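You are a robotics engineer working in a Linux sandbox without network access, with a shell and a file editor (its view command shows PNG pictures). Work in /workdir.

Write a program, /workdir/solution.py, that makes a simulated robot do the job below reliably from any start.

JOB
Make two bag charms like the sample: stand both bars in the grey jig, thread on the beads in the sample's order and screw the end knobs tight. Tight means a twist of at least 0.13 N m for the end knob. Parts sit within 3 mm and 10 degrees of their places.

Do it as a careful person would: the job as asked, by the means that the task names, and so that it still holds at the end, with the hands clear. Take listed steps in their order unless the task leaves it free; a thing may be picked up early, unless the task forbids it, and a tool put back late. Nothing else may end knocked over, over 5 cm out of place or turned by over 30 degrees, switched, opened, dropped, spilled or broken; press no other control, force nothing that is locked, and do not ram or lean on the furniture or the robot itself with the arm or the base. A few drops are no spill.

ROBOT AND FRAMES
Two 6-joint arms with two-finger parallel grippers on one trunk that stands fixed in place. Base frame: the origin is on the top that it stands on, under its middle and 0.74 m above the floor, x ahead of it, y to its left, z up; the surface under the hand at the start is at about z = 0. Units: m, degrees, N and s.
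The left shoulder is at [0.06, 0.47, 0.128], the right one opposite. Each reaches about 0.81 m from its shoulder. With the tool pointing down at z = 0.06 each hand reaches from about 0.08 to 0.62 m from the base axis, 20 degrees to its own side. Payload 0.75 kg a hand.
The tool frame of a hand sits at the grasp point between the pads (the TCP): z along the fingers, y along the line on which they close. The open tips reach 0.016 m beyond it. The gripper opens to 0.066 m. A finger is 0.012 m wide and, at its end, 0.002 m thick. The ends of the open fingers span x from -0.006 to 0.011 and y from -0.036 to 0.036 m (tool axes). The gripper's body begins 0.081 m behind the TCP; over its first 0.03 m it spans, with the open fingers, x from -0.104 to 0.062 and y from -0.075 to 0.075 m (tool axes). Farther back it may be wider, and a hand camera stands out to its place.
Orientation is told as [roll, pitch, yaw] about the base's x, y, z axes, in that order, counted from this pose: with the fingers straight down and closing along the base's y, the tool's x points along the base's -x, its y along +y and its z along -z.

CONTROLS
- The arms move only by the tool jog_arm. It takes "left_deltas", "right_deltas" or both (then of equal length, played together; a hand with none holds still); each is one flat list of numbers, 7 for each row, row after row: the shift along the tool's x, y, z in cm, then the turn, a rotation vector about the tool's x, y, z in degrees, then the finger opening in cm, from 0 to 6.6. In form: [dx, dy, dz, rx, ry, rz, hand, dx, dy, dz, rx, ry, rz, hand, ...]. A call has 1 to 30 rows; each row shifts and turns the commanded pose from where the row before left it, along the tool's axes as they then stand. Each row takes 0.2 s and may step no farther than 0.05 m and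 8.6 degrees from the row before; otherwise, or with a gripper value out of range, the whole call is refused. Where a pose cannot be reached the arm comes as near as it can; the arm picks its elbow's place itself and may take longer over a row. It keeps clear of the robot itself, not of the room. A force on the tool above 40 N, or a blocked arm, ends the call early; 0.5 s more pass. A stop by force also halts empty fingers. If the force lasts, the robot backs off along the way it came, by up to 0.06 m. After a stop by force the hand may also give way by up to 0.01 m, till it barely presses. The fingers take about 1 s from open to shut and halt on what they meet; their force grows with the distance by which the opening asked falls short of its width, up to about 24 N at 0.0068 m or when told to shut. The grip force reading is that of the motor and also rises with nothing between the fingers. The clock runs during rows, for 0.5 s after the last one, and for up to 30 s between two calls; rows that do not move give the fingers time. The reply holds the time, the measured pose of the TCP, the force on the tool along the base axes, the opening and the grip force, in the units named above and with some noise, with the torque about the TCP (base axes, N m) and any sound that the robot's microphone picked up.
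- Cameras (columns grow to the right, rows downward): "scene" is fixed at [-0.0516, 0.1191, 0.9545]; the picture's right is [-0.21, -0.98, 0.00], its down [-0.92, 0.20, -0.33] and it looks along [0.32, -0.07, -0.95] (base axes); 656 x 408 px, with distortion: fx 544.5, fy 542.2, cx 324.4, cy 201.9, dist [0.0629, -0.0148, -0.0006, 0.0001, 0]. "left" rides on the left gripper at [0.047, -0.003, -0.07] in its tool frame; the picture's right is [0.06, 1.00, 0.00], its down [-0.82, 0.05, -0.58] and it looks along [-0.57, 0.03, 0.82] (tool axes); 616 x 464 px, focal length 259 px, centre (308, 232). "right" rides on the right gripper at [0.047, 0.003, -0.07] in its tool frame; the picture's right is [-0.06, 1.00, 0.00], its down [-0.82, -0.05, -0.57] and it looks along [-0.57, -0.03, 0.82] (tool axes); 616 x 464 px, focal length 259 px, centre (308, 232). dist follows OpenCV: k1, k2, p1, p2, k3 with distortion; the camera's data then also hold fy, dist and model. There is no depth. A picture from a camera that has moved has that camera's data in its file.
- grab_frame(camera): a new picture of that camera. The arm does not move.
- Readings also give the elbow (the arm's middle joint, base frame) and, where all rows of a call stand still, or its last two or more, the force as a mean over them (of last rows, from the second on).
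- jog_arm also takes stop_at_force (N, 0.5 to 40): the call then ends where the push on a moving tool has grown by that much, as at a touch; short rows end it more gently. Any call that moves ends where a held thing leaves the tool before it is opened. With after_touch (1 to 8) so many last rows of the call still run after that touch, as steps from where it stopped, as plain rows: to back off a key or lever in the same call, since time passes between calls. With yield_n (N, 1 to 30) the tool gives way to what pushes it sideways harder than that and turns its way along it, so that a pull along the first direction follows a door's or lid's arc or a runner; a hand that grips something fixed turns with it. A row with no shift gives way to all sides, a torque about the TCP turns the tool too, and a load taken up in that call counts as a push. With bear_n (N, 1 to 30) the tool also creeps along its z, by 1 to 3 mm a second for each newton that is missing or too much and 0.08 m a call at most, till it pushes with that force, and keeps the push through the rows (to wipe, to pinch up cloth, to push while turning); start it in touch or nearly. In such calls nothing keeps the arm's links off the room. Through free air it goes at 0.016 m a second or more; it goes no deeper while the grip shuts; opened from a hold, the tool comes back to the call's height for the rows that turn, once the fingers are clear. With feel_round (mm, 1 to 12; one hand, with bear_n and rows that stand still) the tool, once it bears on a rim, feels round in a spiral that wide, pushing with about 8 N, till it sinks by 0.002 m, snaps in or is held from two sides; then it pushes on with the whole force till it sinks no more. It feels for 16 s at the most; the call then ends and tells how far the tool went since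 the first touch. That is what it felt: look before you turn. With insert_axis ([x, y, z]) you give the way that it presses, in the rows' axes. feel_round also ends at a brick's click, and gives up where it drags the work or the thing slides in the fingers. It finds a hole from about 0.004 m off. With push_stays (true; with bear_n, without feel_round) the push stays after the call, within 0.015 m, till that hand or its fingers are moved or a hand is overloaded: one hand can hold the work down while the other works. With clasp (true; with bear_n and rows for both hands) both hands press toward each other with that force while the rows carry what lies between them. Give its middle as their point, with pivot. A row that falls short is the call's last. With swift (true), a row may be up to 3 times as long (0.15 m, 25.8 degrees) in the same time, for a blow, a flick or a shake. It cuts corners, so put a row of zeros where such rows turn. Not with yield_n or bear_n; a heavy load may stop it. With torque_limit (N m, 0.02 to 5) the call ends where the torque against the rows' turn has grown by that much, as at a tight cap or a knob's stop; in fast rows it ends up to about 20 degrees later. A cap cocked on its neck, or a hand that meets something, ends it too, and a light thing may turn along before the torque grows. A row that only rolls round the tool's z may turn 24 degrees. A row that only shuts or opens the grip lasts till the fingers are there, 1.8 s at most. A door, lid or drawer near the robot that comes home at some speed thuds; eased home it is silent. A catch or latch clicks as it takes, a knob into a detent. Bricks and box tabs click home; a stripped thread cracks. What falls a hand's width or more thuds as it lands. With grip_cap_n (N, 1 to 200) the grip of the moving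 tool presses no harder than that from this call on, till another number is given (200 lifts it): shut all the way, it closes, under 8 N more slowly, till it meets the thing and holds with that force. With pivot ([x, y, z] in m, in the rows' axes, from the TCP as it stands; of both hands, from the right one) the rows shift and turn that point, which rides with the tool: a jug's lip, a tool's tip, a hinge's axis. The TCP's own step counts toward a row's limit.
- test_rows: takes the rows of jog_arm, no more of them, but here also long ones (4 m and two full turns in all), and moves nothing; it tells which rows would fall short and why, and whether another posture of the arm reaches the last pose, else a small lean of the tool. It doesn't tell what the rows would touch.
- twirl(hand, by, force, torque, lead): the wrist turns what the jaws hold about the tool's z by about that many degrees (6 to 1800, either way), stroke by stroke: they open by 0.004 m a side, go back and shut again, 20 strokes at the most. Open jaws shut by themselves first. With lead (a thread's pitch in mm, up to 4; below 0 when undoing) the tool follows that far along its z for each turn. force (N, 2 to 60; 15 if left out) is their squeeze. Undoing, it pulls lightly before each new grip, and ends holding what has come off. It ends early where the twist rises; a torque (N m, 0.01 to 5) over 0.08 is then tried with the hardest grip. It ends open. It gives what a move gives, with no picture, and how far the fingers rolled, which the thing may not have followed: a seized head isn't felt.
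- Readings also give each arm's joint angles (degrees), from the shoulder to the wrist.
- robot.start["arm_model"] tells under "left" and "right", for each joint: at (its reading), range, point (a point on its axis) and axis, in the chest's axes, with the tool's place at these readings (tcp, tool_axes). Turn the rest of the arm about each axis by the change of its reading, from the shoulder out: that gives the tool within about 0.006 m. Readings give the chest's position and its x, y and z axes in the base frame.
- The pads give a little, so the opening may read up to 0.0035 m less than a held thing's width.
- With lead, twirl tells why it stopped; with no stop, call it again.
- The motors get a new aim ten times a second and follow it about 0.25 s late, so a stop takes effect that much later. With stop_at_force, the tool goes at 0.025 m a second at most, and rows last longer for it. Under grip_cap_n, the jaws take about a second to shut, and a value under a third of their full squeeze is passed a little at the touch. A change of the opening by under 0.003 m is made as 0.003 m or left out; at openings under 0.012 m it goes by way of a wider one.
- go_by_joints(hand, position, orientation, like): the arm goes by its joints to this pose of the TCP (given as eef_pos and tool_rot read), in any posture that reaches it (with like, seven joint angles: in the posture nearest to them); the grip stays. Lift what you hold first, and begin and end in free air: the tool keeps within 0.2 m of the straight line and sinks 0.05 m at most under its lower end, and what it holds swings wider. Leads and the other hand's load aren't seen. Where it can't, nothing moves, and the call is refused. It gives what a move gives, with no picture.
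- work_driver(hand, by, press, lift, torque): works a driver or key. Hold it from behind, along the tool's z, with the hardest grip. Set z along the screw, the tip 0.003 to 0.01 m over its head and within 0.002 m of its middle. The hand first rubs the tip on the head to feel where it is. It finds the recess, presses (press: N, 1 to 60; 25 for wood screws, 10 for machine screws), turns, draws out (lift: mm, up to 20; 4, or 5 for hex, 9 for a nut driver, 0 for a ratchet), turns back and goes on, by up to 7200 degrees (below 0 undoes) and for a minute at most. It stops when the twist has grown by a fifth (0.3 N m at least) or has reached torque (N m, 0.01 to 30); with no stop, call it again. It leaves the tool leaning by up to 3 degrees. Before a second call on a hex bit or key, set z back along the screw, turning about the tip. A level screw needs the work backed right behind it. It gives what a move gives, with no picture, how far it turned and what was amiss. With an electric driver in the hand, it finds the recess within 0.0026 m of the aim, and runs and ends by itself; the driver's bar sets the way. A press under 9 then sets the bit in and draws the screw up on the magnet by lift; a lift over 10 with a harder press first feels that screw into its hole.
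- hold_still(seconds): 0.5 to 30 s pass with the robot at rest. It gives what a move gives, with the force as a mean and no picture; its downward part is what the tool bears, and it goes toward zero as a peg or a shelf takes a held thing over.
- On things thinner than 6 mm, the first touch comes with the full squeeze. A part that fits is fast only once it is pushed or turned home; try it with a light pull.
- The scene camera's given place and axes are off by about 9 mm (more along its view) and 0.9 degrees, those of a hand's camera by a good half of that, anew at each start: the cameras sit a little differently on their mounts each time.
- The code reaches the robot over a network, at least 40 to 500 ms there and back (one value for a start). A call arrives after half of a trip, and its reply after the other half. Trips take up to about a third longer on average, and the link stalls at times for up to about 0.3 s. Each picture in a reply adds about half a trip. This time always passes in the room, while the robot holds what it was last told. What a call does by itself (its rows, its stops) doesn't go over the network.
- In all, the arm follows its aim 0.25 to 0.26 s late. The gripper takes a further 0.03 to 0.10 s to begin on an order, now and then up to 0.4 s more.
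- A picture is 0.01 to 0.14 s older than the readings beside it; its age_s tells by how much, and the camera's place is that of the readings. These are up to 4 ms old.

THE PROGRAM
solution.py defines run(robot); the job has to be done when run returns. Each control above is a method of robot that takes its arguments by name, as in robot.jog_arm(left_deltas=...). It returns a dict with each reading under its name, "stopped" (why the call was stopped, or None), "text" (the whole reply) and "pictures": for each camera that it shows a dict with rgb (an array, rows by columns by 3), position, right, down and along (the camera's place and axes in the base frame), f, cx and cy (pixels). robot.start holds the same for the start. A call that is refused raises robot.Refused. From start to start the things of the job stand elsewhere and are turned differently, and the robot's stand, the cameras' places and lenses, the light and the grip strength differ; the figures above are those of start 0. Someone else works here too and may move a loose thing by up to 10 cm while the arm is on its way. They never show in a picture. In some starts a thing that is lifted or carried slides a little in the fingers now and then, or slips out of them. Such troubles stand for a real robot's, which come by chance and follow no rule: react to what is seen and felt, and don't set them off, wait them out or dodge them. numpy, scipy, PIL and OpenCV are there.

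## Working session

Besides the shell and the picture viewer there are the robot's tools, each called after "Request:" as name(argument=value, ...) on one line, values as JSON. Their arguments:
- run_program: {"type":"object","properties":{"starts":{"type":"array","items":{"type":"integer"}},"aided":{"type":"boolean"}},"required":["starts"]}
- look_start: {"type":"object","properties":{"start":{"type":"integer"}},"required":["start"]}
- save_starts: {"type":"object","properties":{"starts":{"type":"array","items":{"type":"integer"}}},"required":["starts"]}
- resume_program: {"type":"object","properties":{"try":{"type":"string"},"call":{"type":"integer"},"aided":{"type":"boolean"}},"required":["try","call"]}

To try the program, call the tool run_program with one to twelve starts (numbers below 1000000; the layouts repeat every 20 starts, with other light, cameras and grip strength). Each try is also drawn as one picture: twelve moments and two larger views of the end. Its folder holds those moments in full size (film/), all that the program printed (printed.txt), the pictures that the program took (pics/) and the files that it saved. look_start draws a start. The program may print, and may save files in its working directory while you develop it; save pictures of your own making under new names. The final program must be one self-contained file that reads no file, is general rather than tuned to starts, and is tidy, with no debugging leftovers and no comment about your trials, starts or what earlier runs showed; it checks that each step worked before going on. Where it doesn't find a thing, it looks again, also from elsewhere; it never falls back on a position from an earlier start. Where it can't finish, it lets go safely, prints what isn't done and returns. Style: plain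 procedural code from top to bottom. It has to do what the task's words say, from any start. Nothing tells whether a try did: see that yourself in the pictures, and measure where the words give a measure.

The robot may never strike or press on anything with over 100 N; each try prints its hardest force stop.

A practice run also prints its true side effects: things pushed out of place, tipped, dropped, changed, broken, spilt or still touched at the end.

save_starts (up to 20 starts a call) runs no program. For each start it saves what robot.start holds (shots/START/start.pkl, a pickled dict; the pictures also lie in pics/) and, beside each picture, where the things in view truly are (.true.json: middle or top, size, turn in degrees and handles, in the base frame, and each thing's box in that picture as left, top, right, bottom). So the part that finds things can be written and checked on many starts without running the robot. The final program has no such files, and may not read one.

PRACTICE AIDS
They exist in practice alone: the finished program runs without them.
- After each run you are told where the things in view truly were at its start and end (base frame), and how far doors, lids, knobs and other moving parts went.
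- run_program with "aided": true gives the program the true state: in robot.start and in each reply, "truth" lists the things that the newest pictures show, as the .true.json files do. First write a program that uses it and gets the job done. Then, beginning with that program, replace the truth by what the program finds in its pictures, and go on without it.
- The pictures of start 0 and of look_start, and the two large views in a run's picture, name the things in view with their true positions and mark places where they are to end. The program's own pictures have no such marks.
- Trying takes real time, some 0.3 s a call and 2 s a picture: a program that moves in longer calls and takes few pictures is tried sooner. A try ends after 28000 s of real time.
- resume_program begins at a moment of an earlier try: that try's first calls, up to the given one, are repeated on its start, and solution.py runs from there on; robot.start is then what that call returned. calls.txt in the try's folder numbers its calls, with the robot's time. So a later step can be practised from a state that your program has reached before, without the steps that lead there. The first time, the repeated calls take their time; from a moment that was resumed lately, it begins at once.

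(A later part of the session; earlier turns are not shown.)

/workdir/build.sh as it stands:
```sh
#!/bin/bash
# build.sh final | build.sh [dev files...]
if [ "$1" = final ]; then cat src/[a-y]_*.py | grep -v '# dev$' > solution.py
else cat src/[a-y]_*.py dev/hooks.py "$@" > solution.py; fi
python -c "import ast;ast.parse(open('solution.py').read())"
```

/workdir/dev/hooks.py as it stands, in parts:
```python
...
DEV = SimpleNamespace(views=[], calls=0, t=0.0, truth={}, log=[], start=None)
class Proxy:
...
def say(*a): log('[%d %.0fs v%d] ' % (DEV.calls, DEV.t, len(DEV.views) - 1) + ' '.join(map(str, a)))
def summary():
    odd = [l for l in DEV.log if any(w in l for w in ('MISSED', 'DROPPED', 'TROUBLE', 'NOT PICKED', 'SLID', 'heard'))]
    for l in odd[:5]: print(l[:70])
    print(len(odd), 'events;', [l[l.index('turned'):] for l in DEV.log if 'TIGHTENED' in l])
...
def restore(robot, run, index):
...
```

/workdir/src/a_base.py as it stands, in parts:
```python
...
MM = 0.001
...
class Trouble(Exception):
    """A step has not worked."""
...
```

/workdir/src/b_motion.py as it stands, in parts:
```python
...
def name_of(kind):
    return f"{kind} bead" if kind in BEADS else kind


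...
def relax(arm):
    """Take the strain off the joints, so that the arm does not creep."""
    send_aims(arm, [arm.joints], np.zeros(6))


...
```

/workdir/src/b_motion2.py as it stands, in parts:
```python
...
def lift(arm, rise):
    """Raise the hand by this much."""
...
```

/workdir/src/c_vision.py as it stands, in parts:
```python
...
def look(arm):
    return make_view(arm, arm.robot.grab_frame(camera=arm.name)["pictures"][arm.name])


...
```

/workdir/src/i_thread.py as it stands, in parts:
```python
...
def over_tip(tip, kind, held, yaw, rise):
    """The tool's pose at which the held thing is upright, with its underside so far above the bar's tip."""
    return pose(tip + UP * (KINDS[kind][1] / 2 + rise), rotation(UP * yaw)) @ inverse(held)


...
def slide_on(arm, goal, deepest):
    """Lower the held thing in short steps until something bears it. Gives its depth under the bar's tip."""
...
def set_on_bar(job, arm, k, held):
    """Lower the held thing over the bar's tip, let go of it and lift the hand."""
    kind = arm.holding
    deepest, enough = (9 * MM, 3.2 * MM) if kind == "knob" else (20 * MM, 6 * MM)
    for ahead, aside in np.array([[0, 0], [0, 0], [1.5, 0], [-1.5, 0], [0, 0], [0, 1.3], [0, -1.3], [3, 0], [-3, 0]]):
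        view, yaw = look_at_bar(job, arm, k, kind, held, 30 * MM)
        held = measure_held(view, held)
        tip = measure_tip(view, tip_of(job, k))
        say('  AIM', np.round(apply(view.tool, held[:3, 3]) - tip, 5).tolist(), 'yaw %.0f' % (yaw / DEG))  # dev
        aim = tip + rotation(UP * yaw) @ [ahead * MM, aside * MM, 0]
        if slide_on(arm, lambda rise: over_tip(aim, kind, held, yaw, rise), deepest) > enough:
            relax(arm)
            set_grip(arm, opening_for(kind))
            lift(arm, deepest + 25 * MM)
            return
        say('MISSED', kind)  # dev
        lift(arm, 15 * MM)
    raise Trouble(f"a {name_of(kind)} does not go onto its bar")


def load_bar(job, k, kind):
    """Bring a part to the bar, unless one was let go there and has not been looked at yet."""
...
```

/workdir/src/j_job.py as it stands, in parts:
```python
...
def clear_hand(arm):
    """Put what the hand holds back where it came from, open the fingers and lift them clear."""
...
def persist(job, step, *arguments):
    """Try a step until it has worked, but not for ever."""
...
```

```bash
cd /workdir && ls runs | tail -20; ls -d runs/*start47* runs/*start98*; grep -n -B28 -A22 'TROUBLE' runs/073_start98/log.txt | cut -c1-230 | head -90
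```

```text
062_start51
063_start51
064_start51
065_start51
066_start51
067_start51
068_start51
069_start51
070_start51
071_start51
072_start51
073_start82
073_start83
073_start84
073_start85
073_start86
073_start87
073_start91
073_start98
074_start98
runs/049_start47
runs/054_start47
runs/055_start47
runs/056_start47
runs/073_start98
runs/074_start98
54-[149 262s v45]   chose cost 1.45 room 12 {'yaw': -122, 'lean': 12}
55-[149 262s v45]   chose cost 1.42 room 12 {'yaw': -107, 'lean': 12}
56-[151 267s v46]    white fit 0.91 c1.00 s0.91 [ 0.13 -0.01 -1.21] 
57-[151 267s v46]       dz 0.0 size dz -1.2
58-[153 269s v47]    white fit 1.00 c1.00 s0.87 [-0.03 -0.45 -1.65] 
59-[153 269s v47]       dz -1.4 size dz -1.7
60-[153 269s v47]  grasp miss out/side/up [-0.66  0.64 17.28] rot [-0.2 -0.  -0.3] Fz 4.1 w 26.3
61-[156 272s v48]    white fit 1.00 c1.00 s0.88 [ 0.03 -0.32 -0.37] 
62-[156 272s v48]       dz -1.4 size dz -1.8
63-[156 272s v48]  grasp miss out/side/up [ 0.47 -0.78 -0.19] rot [ 0.  -0.2  0.2] Fz 4.2 w 26.3
64-[159 276s v49]   held 0.96 c1.00 s0.78 w 15.5 [ 1.9  0.  14.5] [0.07 0.08 0.07] fit [ 0.5   0.11 -0.41  0.54] 
65-[163 282s v50]   jig 0.89 n62 [ 0.62  0.28  1.26 -0.01  0.02  0.  ]
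66-[163 282s v50]   held 0.95 c1.00 s0.77 w 15.5 [ 1.82  0.08 14.45] [-0.05 -0.04 -0.05] fit [ 0.55 -0.   -0.73  0.73] 
67-[163 282s v50]   tip 0.80 [0.2 0.8 0. ]
68-[163 282s v50]   AIM [0.00057, -0.00488, 0.03471] yaw -67
69-[164 284s v50]  at 19.0 miss out/side/up [-0.64 -0.89 -3.11] rot [-0.   0.3  0.4] Fz 2.3 w 15.5
70-[165 286s v50]  at 12.0 miss out/side/up [-0.1  -0.27  1.47] rot [ 0.2  0.  -0.2] Fz 2.7 w 15.5
71-[166 287s v50]  at 8.0 miss out/side/up [-0.16  0.91  0.59] rot [-0.2 -0.1 -0.1] Fz 3.2 w 15.5
72-[167 288s v50]  at 5.0 miss out/side/up [-0.06 -1.23  0.16] rot [ 0.4 -0.2  0.3] Fz 3.5 w 15.5
73-[168 289s v50]  at 2.5 miss out/side/up [-0.28  1.72 -0.51] rot [-0.4  0.3 -0.2] Fz 0.1 w 15.5
74-[169 290s v50]  at 0.0 miss out/side/up [ 0.86 -0.12  2.53] rot [ 0.1 -0.2 -0.2] Fz 0.3 w 15.5
75-[170 292s v50]  at -2.5 miss out/side/up [ 0.83 -0.62  1.28] rot [ 0.1 -0.6  0. ] Fz 2.4 w 15.5
76-[171 293s v50]  at -5.0 miss out/side/up [-1.98 -0.29  1.96] rot [0.  0.4 0.1] Fz 1.0 w 15.5
77-[172 294s v50]  at -8.0 miss out/side/up [2.68 0.62 5.09] rot [-0.2 -0.8  0.1] Fz 4.3 w 15.5
78-[173 296s v50]  at -12.0 miss out/side/up [ 2.65 -0.83  4.01] rot [ 0.2 -0.9 -0.2] Fz 11.3 w 15.5
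79-[179 302s v51]   jig 0.76 n56 [-0.2  -0.23 -0.87  0.01 -0.    0.12]
80-[179 302s v51] THREADED white 0.00
81-[179 302s v51] STANDING? [0.87] True
82:[179 302s v51] TROUBLE thread_bead a white bead has not got onto its bar [281.57 -44.09 150.04]
83-[181 305s v51]   chose cost 1.45 room 12 {'yaw': -122, 'lean': 12}
84-[183 309s v52]    white fit 0.89 c1.00 s0.91 [-0.11  0.21 -1.54] 
85-[183 309s v52]       dz 0.0 size dz -1.5
86-[185 312s v53]    white fit 1.00 c1.00 s0.87 [-0.44 -0.23 -1.7 ] 
87-[185 312s v53]       dz -1.5 size dz -1.7
88-[185 312s v53]  grasp miss out/side/up [ 0.18  1.33 18.14] rot [ 0.2 -0.1 -0.1] Fz 4.2 w 28.5
89-[188 315s v54]    white fit 1.00 c1.00 s0.86 [ 0.07 -0.25 -0.32] 
90-[188 315s v54]       dz -1.6 size dz -1.8
91-[188 315s v54]  grasp miss out/side/up [ 0.38 -0.58 -0.05] rot [-0.5 -0.3  0.1] Fz 4.6 w 28.5
92-[191 318s v55]   held 0.93 c1.00 s0.81 w 15.5 [ 1.59  0.   14.42] [0.   0.09 0.01] fit [ 0.58  0.13 -0.63 -0.3 ] 
93-[194 324s v56]   jig 0.77 n54 [-0.44 -0.29 -0.33  0.01  0.   -0.12]
94-[194 324s v56]   held 0.96 c1.00 s0.78 w 15.5 [ 1.59  0.09 14.41] [-0.03 -0.06 -0.03] fit [ 0.48 -0.02 -0.6   0.67] 
95-[194 324s v56]   tip 0.77 [0.2 0.2 0. ]
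96-[194 324s v56]   AIM [-0.0005, -0.00369, 0.03546] yaw -67
97-[195 326s v56]  at 19.0 miss out/side/up [-0.48 -1.09 -1.73] rot [-0.   0.1  0.1] Fz 2.0 w 15.5
98-[196 327s v56]  at 12.0 miss out/side/up [0.42 0.14 2.2 ] rot [ 0.1 -0.3 -0.3] Fz 4.0 w 15.5
99-[197 328s v56]  at 8.0 miss out/side/up [-0.13  0.49  1.26] rot [ 0.1 -0.  -0.2] Fz 4.2 w 15.5
100-[198 330s v56]  at 5.0 miss out/side/up [0.47 0.41 0.87] rot [ 0.1 -0.1 -0.2] Fz 3.2 w 15.5
101-[199 331s v56]  at 2.5 miss out/side/up [-0.33  1.6  -3.09] rot [-0.2  0.3  0.1] Fz -1.1 w 15.5
102-[200 332s v56]  at -2.5 miss out/side/up [0.27 0.25 0.77] rot [-0.   0.2  0.1] Fz 1.7 w 15.5
103-[201 333s v56]  at -5.0 miss out/side/up [ 0.   -0.33 -0.63] rot [-0.   0.2  0. ] Fz 2.0 w 15.5
104-[202 335s v56]  at -8.0 miss out/side/up [-0.07 -0.66 -0.54] rot [0.1 0.1 0.1] Fz 2.1 w 15.5
--
192-[297 464s v77] THREADED blue 1.00
193-[297 464s v77]   chose cost 1.79 room 7 {'yaw': 24, 'lean': 0}
194-[299 469s v78]    teal fit 0.91 c1.00 s0.83 [ 0.01 -0.86  0.61] 
195-[299 469s v78]       dz -0.0 size dz 0.6
196-[301 472s v79]    teal fit 0.79 c1.00 s0.75 [ 0.36  0.14 -2.58] 
197-[301 472s v79]       dz -1.8 size dz -2.6
198-[301 472s v79]  grasp miss out/side/up [ 0.87 -1.19 18.82] rot [ 0.3  0.  -0.1] Fz 4.3 w 28.1
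199-[304 475s v80]    teal fit 0.86 c1.00 s0.73 [ 0.63  0.52 -1.42] 
200-[304 475s v80]       dz -1.9 size dz -3.2
201-[304 475s v80]  grasp miss out/side/up [-1.29 -0.7  -0.62] rot [0.  0.1 0.2] Fz 4.3 w 28.1
202-[307 478s v81]   held 0.66 c0.95 s0.67 w 13.3 [-0.35  0.   11.01] [0.25 0.01 0.15] fit [-0.05 -0.01  0.63  1.62] 
203-[311 487s v82]   jig 0.93 n77 [-0.76 -0.73 -0.37  0.   -0.01 -0.13]
204-[311 487s v82]   held 0.80 c0.80 s0.75 w 13.3 [-0.59  0.01 10.85] [0.11 0.08 0.07] fit [-0.43  0.03  0.94  1.5 ] 
205-[311 487s v82]   tip 0.80 [-0.2  1.   0. ]
206-[311 487s v82]   AIM [0.00178, -0.00196, 0.0389] yaw -62
207-[312 489s v82]  at 19.0 miss out/side/up [-0.22  1.97  0.26] rot [-0.1 -0.1 -0.3] Fz 3.1 w 13.3
208-[313 490s v82]  at 12.0 miss out/side/up [-0.24  1.43  0.76] rot [-0.1 -0.   0.1] Fz 3.7 w 13.3
209-[314 491s v82]  at 8.0 miss out/side/up [0.29 0.12 0.94] rot [ 0.  -0.1  0. ] Fz 5.5 w 13.3
210-[315 492s v82]  at 5.0 miss out/side/up [ 0.2  -0.4  -0.09] rot [ 0.   0.  -0.6] Fz 2.9 w 13.3
211-[316 493s v82]  at 2.5 miss out/side/up [ 0.   -0.75 -0.28] rot [-0.  -0.   0.5] Fz 3.0 w 13.3
212-[317 494s v82]  at 0.0 miss out/side/up [-0.17 -0.42  1.43] rot [-0.1  0.1  0.1] Fz 2.5 w 13.3
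213-[318 496s v82]  at -2.5 miss out/side/up [-0.22 -0.85 -0.41] rot [ 0.   0.1 -0.1] Fz 2.7 w 13.3
214-[319 497s v82]  at -5.0 miss out/side/up [-0.42 -0.28 -0.89] rot [0.  0.1 0.1] Fz 3.3 w 13.3
215-[320 498s v82]  at -8.0 miss out/side/up [-0.27  0.1  -1.9 ] rot [ 0.   0.1 -0.3] Fz -1.6 w 13.3
216-[321 499s v82]  at -12.0 miss out/side/up [ 0.03  0.04 -0.66] rot [-0.1  0.  -0.2] Fz 4.0 w 13.3
217-[322 501s v82]  at -19.0 miss out/side/up [ 0.93 -0.11  2.21] rot [0.  0.1 0.4] Fz 3.5 w 13.3
218-[327 506s v83]   jig 0.93 n82 [ 0.15 -0.08 -0.23 -0.   -0.01 -0.  ]
219-[327 506s v83] THREADED teal 1.00
220:[368 590s v103] TROUBLE thread_bead no white bead is to be seen within reach [ 128.19 -247.18  202.65]
221:[412 685s v123] TROUBLE thread_bead no white bead is to be seen within reach [ 127.05 -247.61  204.58]
222:[456 772s v143] TROUBLE thread_bead no white bead is to be seen within reach [ 127.47 -248.9   202.09]
223:[500 863s v163] TROUBLE thread_bead no white bead is to be seen within reach [ 126.95 -247.92  203.48]
224:[544 954s v183] TROUBLE thread_bead no white bead is to be seen within reach [ 128.18 -246.41  205.69]
225:[588 1046s v203] TROUBLE thread_bead no white bead is to be seen within reach [ 126.71 -246.54  202.79]
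```

```bash
cd /workdir && cat depths.py; cat dev/hooks.py | head -120
```

```text
import glob,re,collections
rows=[]
for d in sorted(glob.glob('runs/*')):
    n=int(d[5:8])
    if n not in (39,49,54,55,56,57,73,75,76,77,78): continue
    try: L=open(d+'/log.txt').read().split('\n')
    except Exception: continue
    seq=[]
    for l in L:
        m=re.search(r' at (\S+) miss out/side/up \[([^\]]*)\].*Fz (\S+) w (\S+)',l)
        if m: seq.append((float(m[1]),*map(float,m[2].split()),float(m[3]))); continue
        if 'AIM' in l: seq=[]
        m=re.search(r'(THREADED|MISSED) (\w+) ?(\S*)',l)
        if m and seq and m[2]!='knob':
            r=seq[-1]; rows.append((d[5:],m[1],m[2],m[3],-r[0]-r[3],r[4],r[0],max(abs(x[1]) for x in seq if x[0]<3), max(abs(x[2]) for x in seq if x[0]<3))); seq=[]
print(len(rows),collections.Counter((r[1],r[6]) for r in rows))
for r in rows:
    if r[1]=='MISSED' or r[4]<13 or r[3] and float(r[3])<0.5: print(r[0],r[1][:4],r[2],r[3],'depth %.1f F %.1f at %.0f out %.1f side %.1f'%r[4:])


# ================================================================ development hooks
import pickle, time, traceback, inspect
np.set_printoptions(suppress=True, precision=2, linewidth=220)
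DEV = SimpleNamespace(views=[], calls=0, t=0.0, truth={}, log=[], start=None)
class Proxy:
    def __init__(s, robot): s.r = robot; s.start = robot.start; s.Refused = robot.Refused; DEV.aided = 'truth' in robot.start
    def __getattr__(s, name):
        def call(**kw):
            reply = getattr(s.r, name)(**kw); DEV.calls += 1
            DEV.t = reply.get('time_s', DEV.t); DEV.reply = reply
            if reply.get('stopped'): log('   [call %d stopped: %s]' % (DEV.calls, reply['stopped'][:150]))
            if odd(reply): log('   [call %d %s]' % (DEV.calls, odd(reply)))
            return reply
        return call
def arm_state(arm): return {k: (list(v) if k == 'whites' else v) for k, v in vars(arm).items() if k not in ('robot', 'room')}
_make_view = make_view
def make_view(arm, picture):
    view = _make_view(arm, picture)
    tag = '/'.join(f.function for f in reversed(inspect.stack(0)[2:6]) if f.function not in ('run', 'dev_run', '<module>', 'job_run', 'look'))
    p = {k: picture[k] for k in ('position', 'right', 'down', 'along', 'f', 'cx', 'cy')}
    p['png'] = cv2.imencode('.jpg' if False else '.png', np.asarray(picture['rgb']), [cv2.IMWRITE_PNG_COMPRESSION, 1])[1]
    view.index = len(DEV.views); DEV.views.append(1)
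    with open('views.pk', 'ab') as f: pickle.dump(dict(picture=p, arm=arm_state(arm), tag=tag, call=DEV.calls, t=DEV.t, truth=DEV.reply.get('truth'), job=job_state()), f)
    return view
def log(line): open('log.txt', 'a').write(line + '\n'); DEV.log.append(line)
def say(*a): log('[%d %.0fs v%d] ' % (DEV.calls, DEV.t, len(DEV.views) - 1) + ' '.join(map(str, a)))
def summary():
    odd = [l for l in DEV.log if any(w in l for w in ('MISSED', 'DROPPED', 'TROUBLE', 'NOT PICKED', 'SLID', 'heard'))]
    for l in odd[:5]: print(l[:70])
    print(len(odd), 'events;', [l[l.index('turned'):] for l in DEV.log if 'TIGHTENED' in l])
def show_cal(arm):
    m = difference(arm.told_mount, arm.mount); b = difference(np.eye(4), arm.base)
    say(arm.name, 'dq', arm.offsets / DEG, 'cam', m[:3] / MM, m[3:] / DEG, 'base', b[:3] / MM, b[3:] / DEG)
def truth(robot, name): return [t for t in robot.start['truth'] if t['name'] == name]
def rep(arm, goal, tag):
    t = tool_pose(arm); d = goal[:3,:3].T @ miss_of(arm, goal); m = miss_of(arm, goal); y = goal[:3, 1]; x = np.cross(y, UP)
    say(tag, 'miss out/side/up', np.array([m @ x, m @ y, m[2]]) / MM, 'rot', (difference(goal, t)[3:] / DEG).round(1), 'Fz', arm.force[2], 'w %.1f' % (arm.width / MM))
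def extra(reply):
    return ' | '.join(l for l in reply['text'].split('\n') if not l.startswith(('left_', 'right_', 'chest', 'time_s')))
def true_things(kind):
    return [t for t in DEV.reply.get('truth') or [] if t['name'].split()[-1] != 'jig' and 'holder' not in t['name'] and kind in t['name'].split()]
def truth_of(view, thing):
    T = true_things(thing.kind)
    if not T: return ''
    t = min(T, key=lambda t: np.linalg.norm(np.array(t['centre']) - thing.pose[:3, 3]))
    return 'true %s tilt %s' % ([round(c * 1000) for c in t['centre']], t['tilt'])
def truth_in_hand(view, kind):
    T = true_things(kind)
    if not T: return ''
    t = min(T, key=lambda t: np.linalg.norm(np.array(t['centre']) - view.tool[:3, 3]))
    return 'true-tool %s tilt %s' % (np.round((np.array(t['centre']) - view.tool[:3, 3]) * 1000), t['tilt'])
def show_loose(job): return ' '.join('%s(%.0f,%.0f,%.0f)' % (t.kind, *t.pose[:3, 3] / MM) for t in job.loose)
def job_state():
    j = getattr(DEV, 'job', None)
    return None if j is None else {k: v for k, v in vars(j).items() if k not in ('left', 'right', 'room', 'working')} | {'working_name': j.working.name}
def restore(robot, run, index):
    with open('/workdir/runs/' + run + '/views.pk', 'rb') as f: R = [pickle.load(f) for _ in range(index + 1)]
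    job = SimpleNamespace(room={}, **R[-1]['job'])
    if not hasattr(job, 'fixed'): job.fixed = post_points(np.zeros(3), 0.03, 0.5)
    for name in ('left', 'right'):
        state = [r['arm'] for r in R if r['arm']['name'] == name]
        arm = SimpleNamespace(robot=robot, room=job.room, **state[-1]) if state else None
        if arm: take_readings(arm, robot.start); arm.holding = getattr(arm, 'holding', None)
        setattr(job, name, arm)
    job.working = getattr(job, getattr(job, 'working_name', 'right')); DEV.job = job; update_room(job)
    return job

def odd(r): return ' '.join(l for l in r['text'].split('\n') if l.startswith('heard'))
def knob_truth(arm):
    if not DEV.aided: return ''
    T = arm.robot.r.grab_frame(camera='right').get('truth') or []; DEV.calls += 1
    return ' '.join('z%d y%d t%s' % (round(t['centre'][2] * 1000), t['yaw'], t['tilt']) for t in T if 'knob' in t['name'] and np.linalg.norm(t['centre'] - tool_pose(arm)[:3, 3]) < 0.04)
def dev_drop(arm):
    if not DEV.aided: return
    T = arm.robot.r.grab_frame(camera='scene').get('truth') or []; DEV.calls += 1
    say('  lying:', [(t['name'], t['centre'], t['tilt']) for t in T if t['tilt'] > 10])
```

```bash
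cd /workdir && python depths.py | cut -c1-150 | tail -50
```

```text
634 Counter({('THREADED', -19.0): 609, ('MISSED', -12.0): 8, ('MISSED', -5.0): 8, ('THREADED', -12.0): 4, ('MISSED', -19.0): 2, ('MISSED', -2.5): 2, (
039_start41 MISS white  depth 5.5 F -4.0 at -12 out 1.9 side 1.0
049_start52 MISS white  depth 0.7 F 9.9 at -5 out 1.4 side 0.8
055_start47 MISS blue  depth 7.0 F 11.1 at -12 out 0.4 side 1.4
055_start47 MISS blue  depth 7.5 F 18.0 at -19 out 4.8 side 1.8
055_start47 MISS blue  depth 7.2 F 12.1 at -12 out 1.8 side 0.5
055_start47 MISS blue  depth 7.3 F 11.9 at -12 out 2.5 side 0.8
055_start47 MISS blue  depth 7.2 F 11.7 at -12 out 3.0 side 2.5
055_start47 MISS blue  depth -1.3 F 13.8 at -2 out 2.4 side 0.7
055_start47 MISS blue  depth 7.8 F 18.4 at -19 out 5.1 side 1.0
055_start47 MISS blue  depth -0.2 F 12.6 at -2 out 2.3 side 1.6
055_start47 MISS blue  depth 7.1 F 9.5 at -12 out 1.3 side 0.4
055_start56 MISS blue  depth -0.7 F 11.6 at -5 out 2.3 side 0.7
055_start60 MISS pink  depth -0.4 F 10.0 at -5 out 2.6 side 2.3
055_start60 MISS pink  depth -0.6 F 10.4 at -5 out 2.2 side 1.9
056_start58 MISS white  depth 5.1 F 5.0 at -12 out 1.9 side 0.6
056_start62 MISS blue  depth -0.4 F 9.3 at -5 out 2.3 side 1.8
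056_start64 THRE teal 0.00 depth 16.1 F 4.4 at -19 out 1.0 side 0.7
056_start69 MISS teal  depth 5.2 F 2.1 at -12 out 1.1 side 0.8
057_start72 THRE pink 1.00 depth 11.1 F 7.2 at -12 out 1.7 side 1.1
057_start75 THRE pink 1.00 depth 12.0 F 4.8 at -19 out 0.6 side 2.0
057_start75 MISS teal  depth 0.9 F 12.8 at -5 out 3.0 side 0.4
057_start78 MISS yellow  depth 1.1 F 12.5 at -5 out 2.1 side 1.6
057_start79 MISS teal  depth -0.2 F 8.4 at 0 out 0.8 side 0.0
057_start79 MISS blue  depth 1.2 F 15.6 at -5 out 2.2 side 2.0
073_start98 THRE white 0.00 depth 8.0 F 11.3 at -12 out 2.7 side 1.7
```

```bash
cd /workdir && cat src/c_vision.py src/e_calib.py src/g_bars.py | grep -v '# dev$'
```

```text
# ---------------------------------------------------------------- measuring in pictures

def look(arm):
    return make_view(arm, arm.robot.grab_frame(camera=arm.name)["pictures"][arm.name])


def table_colour(rgb):
    colours = rgb[::4, ::4].reshape(-1, 3)
    grey = colours.mean(axis=1)
    bright = (grey > np.percentile(grey, 60)) & (colours.max(axis=1) <= max(250, np.percentile(colours, 70)))
    return np.median(colours[bright] / grey[bright, None], axis=0) * np.median(grey[bright])


def make_view(arm, picture):
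    """A picture with its camera. Colours are scaled so that the table is white, with the value 1."""
    view = SimpleNamespace(arm=arm, focal=picture["f"], grip=arm.width)
    view.centre = np.array([picture["cx"], picture["cy"]]) - 0.5
    rgb = np.asarray(picture["rgb"], np.float32)
    if len(arm.whites) < 12:
        arm.whites.append(table_colour(rgb))
    view.rgb = cv2.GaussianBlur(rgb / np.median(arm.whites, axis=0), (0, 0), 0.7)
    view.grey = view.rgb.mean(axis=2)
    view.warmth = view.rgb[..., 0] - view.rgb[..., 2]
    joints = solve_joints(arm, told_camera(picture) @ inverse(arm.told_mount), arm.joints)
    view.joints = arm.joints if joints is None else joints
    place_view(view)
    view.free = beside_fingers(view)
    return view


def beside_fingers(view):
    """A mask of the pixels that the fingers do not hide."""
    corners = np.array([[7.5, 0, 16], [7.5, 3, 16], [-6, 0, 16], [-6, 3, 16], [13, 3, -34], [15, 50, -34],
                        [-30, 5, -52], [0, 8, -75], [20, 60, -70]]) * MM + [0, view.grip / 2, 0]
    mask = np.ones(view.grey.shape, np.float32)
    for side in (-1, 1):
        pixels = project(view, apply(view.tool, corners * [1, side, 1]))
        cv2.fillConvexPoly(mask, cv2.convexHull(np.round(pixels).astype(np.int32)), 0)
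    return cv2.erode(mask, np.ones((7, 7), np.uint8))


def place_view(view):
    view.tool = tool_pose(view.arm, view.joints)
    view.camera = view.tool @ view.arm.mount


def project(view, points):
    seen = apply(inverse(view.camera), points)
    return seen[..., :2] / np.maximum(seen[..., 2:], 1e-3) * view.focal + view.centre


def sight_lines(view, pixels):
    flat = (np.asarray(pixels, float) - view.centre) / view.focal
    return unit(np.concatenate([flat, np.ones(flat.shape[:-1] + (1,))], -1)) @ view.camera[:3, :3].T


def on_level(view, pixels, height):
    """The points at this height that the pixels show."""
    lines = sight_lines(view, pixels)
    return view.camera[:3, 3] + lines * (height - view.camera[2, 3]) / np.minimum(lines[..., 2:], -1e-3)


def sample(image, pixels):
    pixels = np.asarray(pixels, np.float32)
    rows = pixels.reshape(-1, pixels.shape[-2], 2)
    values = cv2.remap(image, rows, None, cv2.INTER_LINEAR, borderMode=cv2.BORDER_REPLICATE)
    return values.reshape(pixels.shape[:-1] + image.shape[2:])


def in_picture(view, pixels, margin=0):
    size = np.array(view.rgb.shape[1::-1]) - 1
    return np.all((pixels >= margin) & (pixels <= size - margin), axis=-1)


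def find_edges(image, pixels, normals, reach, least, share):
    """Going along each normal, the offset of the first edge with at least this share of the strongest."""
    steps = np.arange(-reach - 1, reach + 1.1, 0.5)
    lines = pixels[:, None] + normals[:, None] * steps[:, None]
    along = normals[:, None, ::-1] * [-1, 1]
    profile = np.mean([sample(image, lines + along * k) for k in (-1, 0, 1)], axis=0)
    change = profile[:, 2:] - profile[:, :-2]
    slope = np.linalg.norm(change, axis=2) if image.ndim == 3 else -change
    inner = slope[:, 1:-1]
    peak = (inner >= slope[:, :-2]) & (inner > slope[:, 2:])
    peak &= inner > np.maximum(share * inner.max(axis=1, keepdims=True), least)
    rows, at = np.arange(len(pixels)), peak.argmax(axis=1) + 1
    before, top, after = slope[rows, at - 1], slope[rows, at], slope[rows, at + 1]
    fraction = (before - after) / np.minimum(before - 2 * top + after, -1e-6)
    return steps[at + 1] + 0.25 * np.clip(fraction, -1, 1), peak.any(axis=1)


def fit_outline(view, image, outline, guess, spread, reaches, least, share, in_hand=False):
    """Move a thing from its guessed pose until its outline lies on the edges in the image.

    outline(eye) gives points of the outline and directions that lead out of it, both in the thing's
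    own frame, for an eye at that place. spread tells how far the guess may be off, along and about
    the thing's own axes.
    """
    frame = guess
    prior = np.diag(1 / np.square(spread))
    for reach in reaches:
        points, outward = outline(apply(inverse(frame), view.camera[:3, 3]))
        pixels = project(view, apply(frame, points))
        normals = edge_normals(view, frame, points, outward)
        shown = in_picture(view, pixels, reach + 2)
        if not in_hand:
            shown &= sample(view.free, pixels) > 0.99
        offsets, found = find_edges(image, pixels, normals, reach, least, share)
        found &= shown
        edges = pixels + normals * offsets[:, None]
        for _ in range(4):
            misses = np.sum((edges - project(view, apply(frame, points))) * normals, axis=1)
            weights = found / (1 + np.square(misses / max(0.4, reach / 5))) ** 2 / max(0.5, reach / 3) ** 2
            slopes = outline_slopes(view, frame, points, normals)
            knowledge = slopes.T @ (slopes * weights[:, None])
            pull = slopes.T @ (weights * misses) + prior @ difference(frame, guess)
            frame = frame @ nudge(np.linalg.solve(knowledge + prior, pull))
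    good = found & (np.abs(misses) < 0.7)
    return SimpleNamespace(pose=frame, knowledge=knowledge, good=good, shown=shown,
                           score=good.sum() / max(shown.sum(), 1), pixels=pixels)


def best_shift(view, outline, frame, shifts):
    """The frame moved by the shift that lays most of the outline on edges, and how well it does so."""
    points, outward = outline(apply(inverse(frame), view.camera[:3, 3]))
    normals = 1.2 * edge_normals(view, frame, points, outward)
    pixels = project(view, apply(frame, points) + shifts[:, None])
    change = np.linalg.norm(sample(view.rgb, pixels + normals) - sample(view.rgb, pixels - normals), axis=2)
    scores = np.mean(change / (change + 0.06), axis=1)
    return shifted(frame, shifts[scores.argmax()]), scores.max()


def edge_normals(view, frame, points, outward):
    """The picture's normals to an outline whose outward directions stand square to the sight lines."""
    seen = inverse(view.camera) @ frame
    return unit((outward @ seen[:3, :3].T)[:, :2])


def outline_slopes(view, frame, points, normals):
    """How far each point moves along its normal in the picture when the thing is nudged."""
    seen = inverse(view.camera) @ frame
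    at = apply(seen, points)
    gradient = np.c_[normals, -np.sum(normals * at[:, :2], axis=1) / at[:, 2]] * view.focal / at[:, 2:]
    gradient = gradient @ seen[:3, :3]
    return np.c_[gradient, np.cross(points, gradient)]


def straight_edge(eye, start, end, inside, step):
    """Outline points along a straight edge of a face; inside is any point of that face."""
    start, end = np.asarray(start, float), np.asarray(end, float)
    count = max(2, int(np.linalg.norm(end - start) / step))
    points = start + np.outer((np.arange(count) + 1) / (count + 1), end - start)
    outward = unit(np.cross(end - start, start - eye))
    outward *= np.sign(outward @ (start - inside))
    return points, np.tile(outward, (count, 1))


def rectangle(eye, middle, size, step, hole=False):
    corners = [middle + np.array([x * size[0], y * size[1], 0]) / 2
               for x, y in ((1, 1), (-1, 1), (-1, -1), (1, -1))]
    points, outward = joined(straight_edge(eye, corners[k - 1], corners[k], middle, step) for k in range(4))
    return points, -outward if hole else outward


def round_outline(eye, profile, count=40):
    """The outline of a turned body about the z axis; its profile lists radii and heights."""
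    across = unit(np.cross(eye, [0, 1e-3, 1]))
    angles = (np.arange(count) + 0.5) * 2 * np.pi / count
    outward = np.outer(np.cos(angles), across) + np.outer(np.sin(angles), unit(np.cross(eye, across)))
    for _ in range(3):
        sideways = np.linalg.norm(outward[:, :2], axis=1, keepdims=True)
        radius, height = profile[np.argmax(np.c_[sideways, outward[:, 2]] @ profile.T, axis=1)].T
        points = np.c_[unit(outward[:, :2]) * radius[:, None], height]
        lines = unit(points - eye)
        outward = unit(outward - lines * np.sum(outward * lines, axis=1, keepdims=True))
    return points, outward


def circle(eye, radius, height, count=16):
    angles = np.arange(count) * 2 * np.pi / count
    spokes = np.c_[np.cos(angles), np.sin(angles), np.zeros(count)]
    points = spokes * radius + UP * height
    outward = unit(np.cross(np.cross(UP, spokes), points - eye))
    return points, outward * np.sign(np.sum(outward * spokes, axis=1, keepdims=True))


def joined(outlines):
    return tuple(np.vstack(part) for part in zip(*outlines))


# ---------------------------------------------------------------- looking around

def camera_on(arm, point, axes, distance, sight=(-0.25, 0, 0.97)):
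    """The tool's pose from which its camera sees the point well clear of the fingers."""
    return pose(point - axes @ (unit(np.array(sight)) * distance + arm.mount[:3, 3]), axes)


def look_from_above(arm, place):
    """A picture of this place on the table, taken from above everything that stands on it."""
    point = np.array([place[0], place[1], 0.0])
    outward = heading(point - arm.points[1])
    for lean in np.arange(-10, 50, 5) * DEG:
        for distance in np.arange(0.26, 0.45, 0.02):
            goal = camera_on(arm, point, tool_axes(outward, lean), distance)
            if lowest_point(goal, hand_boxes(OPEN)) > SKY:
                break
        if joints_for(arm, goal) is not None:
            travel(arm, goal)
            break
    return look(arm)


def search(arm, finder, near):
    """Look at the places round the given one, the nearest first. Gives what the finder finds, or None."""
    places = [np.array([x, y]) for x in (0.12, 0.26, 0.4) for y in arm.side * np.array([-0.05, 0.1, 0.26])]
    for place in [near[:2]] + sorted(places, key=lambda place: np.linalg.norm(place - near[:2])):
        found = finder(look_from_above(arm, place))
        if found is not None:
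            return found
    return None


def locate(arm, finder, near, what):
    found = search(arm, finder, near)
    if found is None:
        raise Trouble(f"{what} is not to be seen")
    return found


# ---------------------------------------------------------------- calibrating an arm

def calibration_poses(arm, jig, count, generator):
    """Poses that show the jig and differ as much as they can."""
    outward = heading(jig[:3, 3] - arm.points[1])
    poses, angles = [], []
    while len(poses) < 60:
        tilt = rotation(UP * outward) @ (generator.uniform([-22, -40, 0], [22, 25, 0]) * DEG)
        axes = rotation(tilt) @ tool_axes(outward + generator.uniform(-100, 100) * DEG)
        sight = [generator.uniform(-0.3, -0.1), generator.uniform(-0.3, 0.3), 1]
        goal = camera_on(arm, jig[:3, 3], axes, generator.uniform(0.2, 0.36), sight)
        steep = (axes @ unit(np.array(sight)))[2] < -np.cos(42 * DEG)
        if steep and goal[0, 3] > 0.13 and lowest_point(goal, hand_boxes(OPEN)) > SKY:
            joints = joints_for(arm, goal)
            if joints is not None and joints[2] > 25 * DEG:
                poses.append(goal)
                angles.append(joints * [2, 2, 1.5, 1.5, 1.5, 0.6])
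    angles = np.array(angles)
    chosen = [int(np.argmax(angles[:, 5]))]
    while len(chosen) < count:
        chosen.append(int(np.linalg.norm(angles[:, None] - angles[chosen], axis=2).min(axis=1).argmax()))
    chosen.sort(key=lambda k: angles[k, 5])
    return [poses[k] for k in chosen]


def sighting(view, fit):
    """What one picture tells: where the jig lies before the camera, and how much each number weighs."""
    doubt = np.linalg.inv(fit.knowledge + np.eye(6)) + np.diag(np.square([0.25 * MM] * 3 + [0.1 * DEG] * 3))
    return SimpleNamespace(view=view, seen=inverse(view.camera) @ fit.pose,
                           weights=np.linalg.cholesky(np.linalg.inv(doubt)).T)


def sighting_miss(arm, item, jig):
    found = tool_pose(arm, item.view.joints) @ arm.mount @ item.seen
    return item.weights @ difference(found, jig if found[:3, 0] @ jig[:3, 0] > 0 else jig @ flat_pose(0, 0, np.pi))


def fit_arm(arm, sightings, jig, jig_doubt):
    """Find the errors of the joints, the camera's mount and the arm's foot that explain all sightings."""
    spread = np.r_[np.radians([3, 1, 1, 5, 2, 2]), [5 * MM] * 3, [0.6 * DEG] * 3, [5 * MM] * 3, [0.4 * DEG] * 3,
                   jig_doubt, jig_doubt, 8 * jig_doubt]

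    def adopt(numbers):
        errors = numbers * spread
        arm.offsets, arm.mount, arm.base = errors[:6], arm.told_mount @ nudge(errors[6:12]), nudge(errors[12:18])
        return jig @ flat_pose(*errors[18:])

    def misses(numbers):
        moved = adopt(numbers)
        each = [sighting_miss(arm, item, moved) for item in sightings]
        return np.concatenate([miss / (1 + miss @ miss / 25) ** 0.3 for miss in each] + [numbers])

    jig = adopt(least_squares(misses, np.zeros(21), method="lm").x)
    for item in sightings:
        place_view(item.view)
    return jig


def calibrate(arm, jig=None):
    """Learn where the hand and its camera truly are by looking at the jig from many sides."""
    rough = np.array([0.03, 0.03, 0.02, 4 * DEG, 4 * DEG, 0.1])
    close = np.array([2 * MM] * 3 + [0.7 * DEG] * 3)
    generator = np.random.default_rng(0)
    for attempt in range(3):
        seen = locate(arm, lambda view: find_jig(view, rough), WORK_MIDDLE if jig is None else jig[:3, 3], "the jig")
        seen = level(seen.pose, JIG_SIZE[2])
        known = jig is not None and np.linalg.norm(seen[:3, 3] - jig[:3, 3]) < 0.06 and attempt == 0
        views = []
        for goal in calibration_poses(arm, seen, 10, generator):
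            travel(arm, goal)
            views.append(look(arm))
        fits = [(view, find_jig(view, rough)) for view in views]
        sightings = [sighting(view, fit) for view, fit in fits if fit is not None]
        if len(sightings) < 6:
            continue
        found = fit_arm(arm, sightings, jig if known else seen, 0.3 * MM if known else 50 * MM)
        fits = [(view, fit_jig(view, found, close, (3, 2, 2))) for view in views]
        sightings = [sighting(view, fit) for view, fit in fits if fit.score > 0.7]
        if len(sightings) >= 8:
            return fit_arm(arm, sightings, found, 0.3 * MM if known else 50 * MM), views
    raise Trouble(f"the {arm.name} arm cannot be calibrated")


# ---------------------------------------------------------------- standing the bars

def turn_from_outward(arm, frame):
    return abs(wrap(heading(frame[:3, 1]) - np.pi / 2 - heading(frame[:3, 3] - arm.points[1])))


def find_holder_again(job, arm):
    job.holder = facing_like(locate(arm, find_holder, job.holder[:3, 3], "the bar holder"), job.holder)
    update_room(job)


def standing_plan(job, arm, held, spare=8 * MM):
    """The best way to stand a bar that is held like this in the farthest free slot, or None."""
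    k = max((k for k, charm in enumerate(job.charms) if not charm.standing),
            key=lambda k: np.linalg.norm(jig_slot(job, k)[:3, 3] - arm.points[1]))
    goals = {turn: jig_slot(job, k) @ flat_pose(0, 0, turn) @ inverse(held) for turn in (0, np.pi)}
    options = [SimpleNamespace(cost=0.2 * turn_from_outward(arm, goal), poses=[goal, shifted(goal, UP * 0.06)],
                               k=k, turn=turn) for turn, goal in goals.items()]
    return choose(arm, options, BAR_OPENING, "jig", spare=spare)


def drawing_plan(job, arm):
    """The best grip on a bar in the holder with which the hand also reaches the jig, or None.

    An upright hand whose pads lie along the tab is the most exact; a leaning one reaches farther.
    """
    grips = []
    for turn in np.arange(0, 360, 30) * DEG:
        for lean in np.array([0, 15, 30]) * DEG:
            for higher in (0, 1):
                grip = pose(UP * (BAR_GRIP + higher * 14 * MM), tool_axes(turn, lean))
                onward = standing_plan(job, arm, inverse(grip))
                if onward is not None:
                    grips.append((grip, onward.cost + 2 * higher + 4 * abs(np.sin(turn)) + 12 * lean))
    plans = []
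    for k in np.flatnonzero(job.in_holder):
        options = [SimpleNamespace(cost=cost + 0.2 * turn_from_outward(arm, holder_slot(job, k) @ grip), k=k, grip=grip,
                                   poses=[holder_slot(job, k) @ shifted(grip, UP * rise) for rise in (0, 0.06)])
                   for grip, cost in grips]
        plans.append(choose(arm, options, BAR_OPENING, ("waiting", k), "holder"))
    return cheapest(plans)


def take_bar(job, arm):
    """Draw a bar out of the holder. Gives its pose in the tool's frame."""
    if not any(job.in_holder):
        job.in_holder = [True, True]
    pick = drawing_plan(job, arm)
    if pick is None:
        find_holder_again(job, arm)
        find_jig_again(job, arm)
        raise Trouble("the hand cannot bring a bar from the holder to the jig")

    def over_bar(rise):
        return holder_slot(job, pick.k) @ shifted(pick.grip, UP * rise)

    arm.grip = BAR_OPENING
    travel(arm, raised(arm, over_bar(0), HOLDER_SIZE[2] + 120 * MM))
    for rise in (22 * MM, 5 * MM):
        view = look(arm)
        fit = refit_holder(view, job.holder)
        if fit.score < 0.7:
            find_holder_again(job, arm)
            raise Trouble("the bar holder has moved")
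        job.holder = level(fit.pose, fit.pose[2, 3])
        move(arm, over_bar(rise))
    move(arm, over_bar(0))
    settle(arm, over_bar(0), 1.2 * MM, 4)
    relax(arm)
    set_grip(arm, 0)
    if not LEAST_ON_A_BAR < arm.width < 6 * MM:
        job.in_holder[pick.k] = bar_shows(view, holder_slot(job, pick.k), 15 * MM)
        raise Trouble("the fingers have not closed on a bar")
    held = inverse(tool_pose(arm)) @ holder_slot(job, pick.k)
    held[1, 3] = 0
    arm.holding, arm.source = "bar", tool_pose(arm)
    job.in_holder[pick.k] = False
    update_room(job)
    step_through(arm, lambda rise: shifted(arm.source, UP * rise), (8 * MM, 20 * MM, 50 * MM))
    return held


def stand_bar(job, arm, gripped):
    """Put the held bar into a free slot of the jig. If it does not go in, it may lie farther along the pads."""
    for along in np.array([0, 0, 3.5, -3.5, 0, 6, -6]) * MM:
        held = gripped @ pose(np.cross(gripped[1, :3], UP) * along)
        put = standing_plan(job, arm, held) or standing_plan(job, arm, held, 2 * MM)
        if put is None:
            raise Trouble("the jig's slot is out of reach")

        def over_slot(rise):
            return jig_slot(job, put.k) @ flat_pose(0, 0, put.turn, rise) @ inverse(held)

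        travel(arm, over_slot(60 * MM), 45 * MM)
        if not jig_in_place(job, look(arm)):
            find_jig_again(job, arm)
            continue
        step_through(arm, over_slot, (35 * MM, 26 * MM))
        jig_in_place(job, look(arm))
        if seat_bar(arm, over_slot):
            break
        lift(arm, 25 * MM)
    else:
        raise Trouble("a bar does not go into its slot")
    relax(arm)
    set_grip(arm, BAR_OPENING)
    move(arm, over_slot(10 * MM))
    lift(arm, 0.14 - tool_pose(arm)[2, 3])
    check_bar(job, arm, put.k)


def check_bar(job, arm, k):
    """Give up unless the bar is seen to stand in its slot, from here or else from higher up."""
    job.charms[k].standing = True
    update_room(job)
    for again in (False, True):
        if again:
            find_jig_again(job, arm)
        view = look(arm)
        jig_in_place(job, view)
        if bar_shows(view, jig_slot(job, k), 15 * MM) and collar_shows(view, jig_slot(job, k)):
            return
    job.charms[k].standing = False
    raise Hopeless("a bar does not stand in the jig")


def seat_bar(arm, over_slot):
    """Lower the bar's tab into the slot, feeling round for it if it lands on the rim. Tells whether it is in."""
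    try:
        step_through(arm, over_slot, np.array([22, 19, 17, 14, 11]) * MM)
        if miss_of(arm, over_slot(0))[2] > 13.5 * MM:
            send_rows(arm, [np.zeros(6)] * 3, bear_n=4, feel_round=3, insert_axis=(-tool_pose(arm)[2, :3]).tolist())
            arm.lead = np.zeros(6)
        else:
            step_through(arm, over_slot, (5 * MM, -1 * MM))
    except Dropped:
        return True
    return miss_of(arm, over_slot(0))[2] < 7 * MM


def move_bar(job):
    arm = bring_out(job, job.right)
    stand_bar(job, arm, take_bar(job, arm))
```

```bash
cd /workdir && grep -n -E 'held|MISSED|TROUBLE|THREADED' runs/055_start47/log.txt | grep -B4 -A3 -E 'MISSED|TROUBLE' | cut -c1-170 | head -40; echo; grep -n -B22 -A6 'THREADED teal 0.00' runs/056_start64/log.txt | cut -c1-170; grep -h ' held' runs/05[4-7]*/log.txt runs/073*/log.txt | awk '{for(i=1;i<=NF;i++) if($i=="held"){s=$(i+1); if(s=="SLID"||s=="??") s=$(i+2); printf "%.1f\n", s}}' | sort | uniq -c
```

```text
121:[219 291s v60]   held 0.77 c1.00 s0.79 w 15.4 [-0.12  0.24 13.44] [-0.18 -0.03 -0.11] fit [ 0.43  0.09 -1.09 -2.33] 
136:[235 306s v61] THREADED yellow 1.00
147:[245 316s v65]   held 0.59 c1.00 s0.66 w 15.6 [-1.11  0.   11.45] [-1.07  0.13 -0.65] fit [ 0.08  0.35 -2.49  1.33] 
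149:[248 320s v66]   held 0.79 c0.68 s0.75 w 15.4 [-0.04  0.13 12.1 ] [0.16 0.01 0.1 ] fit [ 1.63  0.28 -2.24 -1.35] 
160:[256 328s v66] MISSED blue
162:[260 331s v67]   held 0.77 c0.74 s0.74 w 15.6 [-0.19  0.14 12.  ] [ 0.01 -0.01  0.  ] fit [ 1.5   0.27 -2.37 -0.08] 
174:[269 340s v67] MISSED blue
176:[273 343s v68]   held 0.77 c0.79 s0.74 w 15.4 [-0.2   0.12 12.  ] [0.04 0.01 0.03] fit [ 1.35  0.26 -2.06 -1.48] 
188:[282 351s v68] MISSED blue
190:[285 353s v69]   held 0.77 c0.79 s0.72 w 15.4 [-0.24  0.14 11.97] [ 0.   -0.01  0.  ] fit [ 1.33  0.24 -2.11 -1.32] 
203:[295 363s v69] MISSED blue
205:[299 366s v70]   held 0.73 c0.79 s0.72 w 15.4 [-0.24  0.12 11.97] [0.01 0.02 0.01] fit [ 1.25  0.26 -1.97 -0.37] 
218:[309 376s v70] MISSED blue
220:[314 380s v71]   held 0.77 c0.78 s0.74 w 15.4 [-0.25  0.15 11.97] [-0.01 -0.01 -0.01] fit [ 1.33  0.24 -2.14 -0.56] 
230:[321 387s v71] MISSED blue
232:[324 389s v72]   held 0.75 c0.79 s0.72 w 15.4 [-0.24  0.14 11.97] [ 0.01 -0.02  0.  ] fit [ 1.33  0.23 -2.1  -0.78] 
245:[334 398s v72] MISSED blue
247:[338 402s v73]   held 0.71 c0.86 s0.72 w 15.4 [-0.25  0.12 11.97] [0.01 0.01 0.01] fit [ 1.29  0.25 -2.01 -0.76] 
256:[344 407s v73] MISSED blue
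258:[348 410s v74]   held 0.79 c0.84 s0.73 w 15.4 [-0.26  0.13 11.96] [-0.   -0.02 -0.  ] fit [ 1.33  0.24 -2.12 -1.3 ] 
270:[357 419s v74] MISSED blue
271:[358 420s v74] TROUBLE thread_bead a blue part does not go onto its bar [233.23  18.42 131.04]
281:[376 441s v78]   held 0.70 c1.00 s0.68 w 15.4 [ 1.39  0.   10.78] [0.25 0.15 0.17] fit [ 0.51  0.2  -0.24 -0.4 ] 
283:[379 445s v79]   held 0.86 c0.81 s0.80 w 15.4 [ 1.14  0.15 10.6 ] [-0.04  0.06 -0.01] fit [ 0.45  0.16 -0.8  -1.4 ] 
296:[393 458s v80] THREADED blue 1.00

180-[306 435s v77]    teal fit 0.59 c1.00 s0.72 [ 0.79 -1.08 -1.92] 
181-[306 435s v77]       dz 1.1 size dz -1.9
182-[306 435s v77]  grasp miss out/side/up [ 0.67  0.47 17.75] rot [ 0.2 -0.3  0.1] Fz 4.0 w 28.2
183-[309 437s v78]    teal fit 0.79 c1.00 s0.67 [ 0.53 -1.06 -3.15] 
184-[309 437s v78]       dz 0.7 size dz -2.0
185-[309 437s v78]  grasp miss out/side/up [-0.68  0.05 -0.82] rot [-0.2  0.4 -0.1] Fz 4.7 w 28.2
186-[312 440s v79]   held 0.75 c0.99 s0.70 w 13.4 [-0.51  0.   10.57] [ 0.12 -0.73  0.08] fit [ 1.28 -0.8  -2.22 -0.31] 
187-[315 445s v80]   jig 0.85 n68 [ 0.34 -0.53 -0.07  0.   -0.    0.16]
188-[315 445s v80]   held 0.66 c0.71 s0.77 w 13.4 [-0.63 -0.73 10.48] [-0.02 -0.03 -0.01] fit [ 0.19 -0.04 -0.44 -1.09] 
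189-[315 445s v80]   tip 0.00 [-5. -5. -0.]
190-[315 445s v80]   AIM [0.00053, -0.00341, 0.03669] yaw -80
191-[316 446s v80]  at 19.0 miss out/side/up [ 0.67  0.28 -2.03] rot [-0.1  0.2 -0.2] Fz 2.0 w 13.4
192-[317 447s v80]  at 12.0 miss out/side/up [-0.59  0.55  0.58] rot [-0.1  0.1 -0.1] Fz 3.0 w 13.4
193-[318 448s v80]  at 8.0 miss out/side/up [-0.79  0.48 -2.62] rot [-0.1  0.1 -0. ] Fz -2.0 w 13.4
194-[319 449s v80]  at 2.5 miss out/side/up [0.12 0.41 2.84] rot [-0.1 -0.3 -0. ] Fz 3.4 w 13.4
195-[320 450s v80]  at 0.0 miss out/side/up [0.69 0.71 4.25] rot [-0.1 -0.4 -0. ] Fz 4.1 w 13.4
196-[321 451s v80]  at -2.5 miss out/side/up [0.95 0.44 1.85] rot [-0.1 -0.4 -0. ] Fz 4.2 w 13.4
197-[322 452s v80]  at -5.0 miss out/side/up [-0.72  0.17 -0.2 ] rot [ 0.  -0.1  0. ] Fz 3.6 w 13.4
198-[323 453s v80]  at -8.0 miss out/side/up [-0.74  0.08  2.59] rot [0. 0. 0.] Fz 0.7 w 13.4
199-[324 454s v80]  at -12.0 miss out/side/up [1.03 0.23 4.46] rot [ 0.  -0.5  0. ] Fz 4.9 w 13.4
200-[325 455s v80]  at -19.0 miss out/side/up [0.19 0.5  2.93] rot [-0.1 -0.3 -0.1] Fz 4.4 w 13.4
201-[330 461s v81]   jig 0.89 n73 [0.01 0.07 0.12 0.   0.01 0.  ]
202:[330 461s v81] THREADED teal 0.00
203-[330 461s v81] STANDING? [] False
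204-[330 461s v81] TROUBLE thread_bead a bar no longer stands in the jig [155.25 -37.47 149.86]
     29 0.0
      2 0.4
     17 0.5
     96 0.6
    195 0.7
    387 0.8
    271 0.9
     65 1.0
```

```bash
cd /workdir && cat dev/e30.py; sed -n 170,176p runs/073_start98/calls.txt | cut -c1-200; python - <<'E'
import re
p='src/i_thread.py'
s=open(p).read()
s=s.replace('''else (20 * MM, 6 * MM)''','''else (20 * MM, 10 * MM)''')
s=s.replace('''        if slide_on(arm, lambda rise: over_tip(aim, kind, held, yaw, rise), deepest) > enough:
            relax(arm)
''','''        depth = slide_on(arm, lambda rise: over_tip(aim, kind, held, yaw, rise), deepest)
        if depth > enough:
            relax(arm)
''')
s=s.replace('''        say('MISSED', kind)  # dev
        lift(arm, 15 * MM)
''','''        say('MISSED', kind)  # dev
        jammed = depth > 4 * MM and arm.force[2] > 8
        lift(arm, 15 * MM + max(depth, 0))
        if jammed:
            raise Trouble(f"a {name_of(kind)} sits askew in the fingers")
''')
open(p,'w').write(s)
E
sed -n '/^def set_on_bar/,/^def load_bar/p' src/i_thread.py
```

```text
def run(robot):
    robot = Proxy(robot)
    job = restore(robot, '073_start98', 50); arm = job.working; arm.lead = np.zeros(6)
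    view = look(arm)
    print(tool_pose(arm)[:3, 3] / MM, [(t['name'], t['centre'], t['tilt']) for t in DEV.reply['truth'] if np.linalg.norm((t['centre'] - tool_pose(arm)[:3, 3])[:2]) < 0.03])
    print(tip_of(job, 0) / MM, tip_of(job, 1) / MM)
170 291.8 s jog_arm
171 293.0 s jog_arm
172 294.2 s jog_arm
173 295.5 s jog_arm
174 296.7 s jog_arm
175 298.1 s jog_arm
176 299.6 s jog_arm
def set_on_bar(job, arm, k, held):
    """Lower the held thing over the bar's tip, let go of it and lift the hand."""
    kind = arm.holding
    deepest, enough = (9 * MM, 3.2 * MM) if kind == "knob" else (20 * MM, 10 * MM)
    for ahead, aside in np.array([[0, 0], [0, 0], [1.5, 0], [-1.5, 0], [0, 0], [0, 1.3], [0, -1.3], [3, 0], [-3, 0]]):
        view, yaw = look_at_bar(job, arm, k, kind, held, 30 * MM)
        held = measure_held(view, held)
        tip = measure_tip(view, tip_of(job, k))
        say('  AIM', np.round(apply(view.tool, held[:3, 3]) - tip, 5).tolist(), 'yaw %.0f' % (yaw / DEG))  # dev
        aim = tip + rotation(UP * yaw) @ [ahead * MM, aside * MM, 0]
        depth = slide_on(arm, lambda rise: over_tip(aim, kind, held, yaw, rise), deepest)
        if depth > enough:
            relax(arm)
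            set_grip(arm, opening_for(kind))
            lift(arm, deepest + 25 * MM)
            return
        say('MISSED', kind)  # dev
        jammed = depth > 4 * MM and arm.force[2] > 8
        lift(arm, 15 * MM + max(depth, 0))
        if jammed:
            raise Trouble(f"a {name_of(kind)} sits askew in the fingers")
    raise Trouble(f"a {name_of(kind)} does not go onto its bar")


def load_bar(job, k, kind):
```

```bash
cd /workdir && cat > dev/e31.py <<'E'
def run(robot):
    robot = Proxy(robot)
    job = restore(robot, '073_start98', 50); arm = job.working; arm.lead = np.zeros(6)
    def whites():
        v = look(arm)
        print([(t['name'], t['centre'], t['tilt']) for t in DEV.reply['truth'] if 'white' in t['name'] or 'bar' in t['name'].split()])
    whites()
    lift(arm, 23 * MM)
    whites()
    clear_hand(arm)
    whites()
    try:
        for k in range(2):
            persist(job, thread_bead, 0, 'white') if k == 0 else persist(job, thread_bead, 1, 'white')
            whites()
    except Trouble as t:
        print(t)
    summary()
E
./build.sh dev/e31.py && echo ok
```

```text
ok
```

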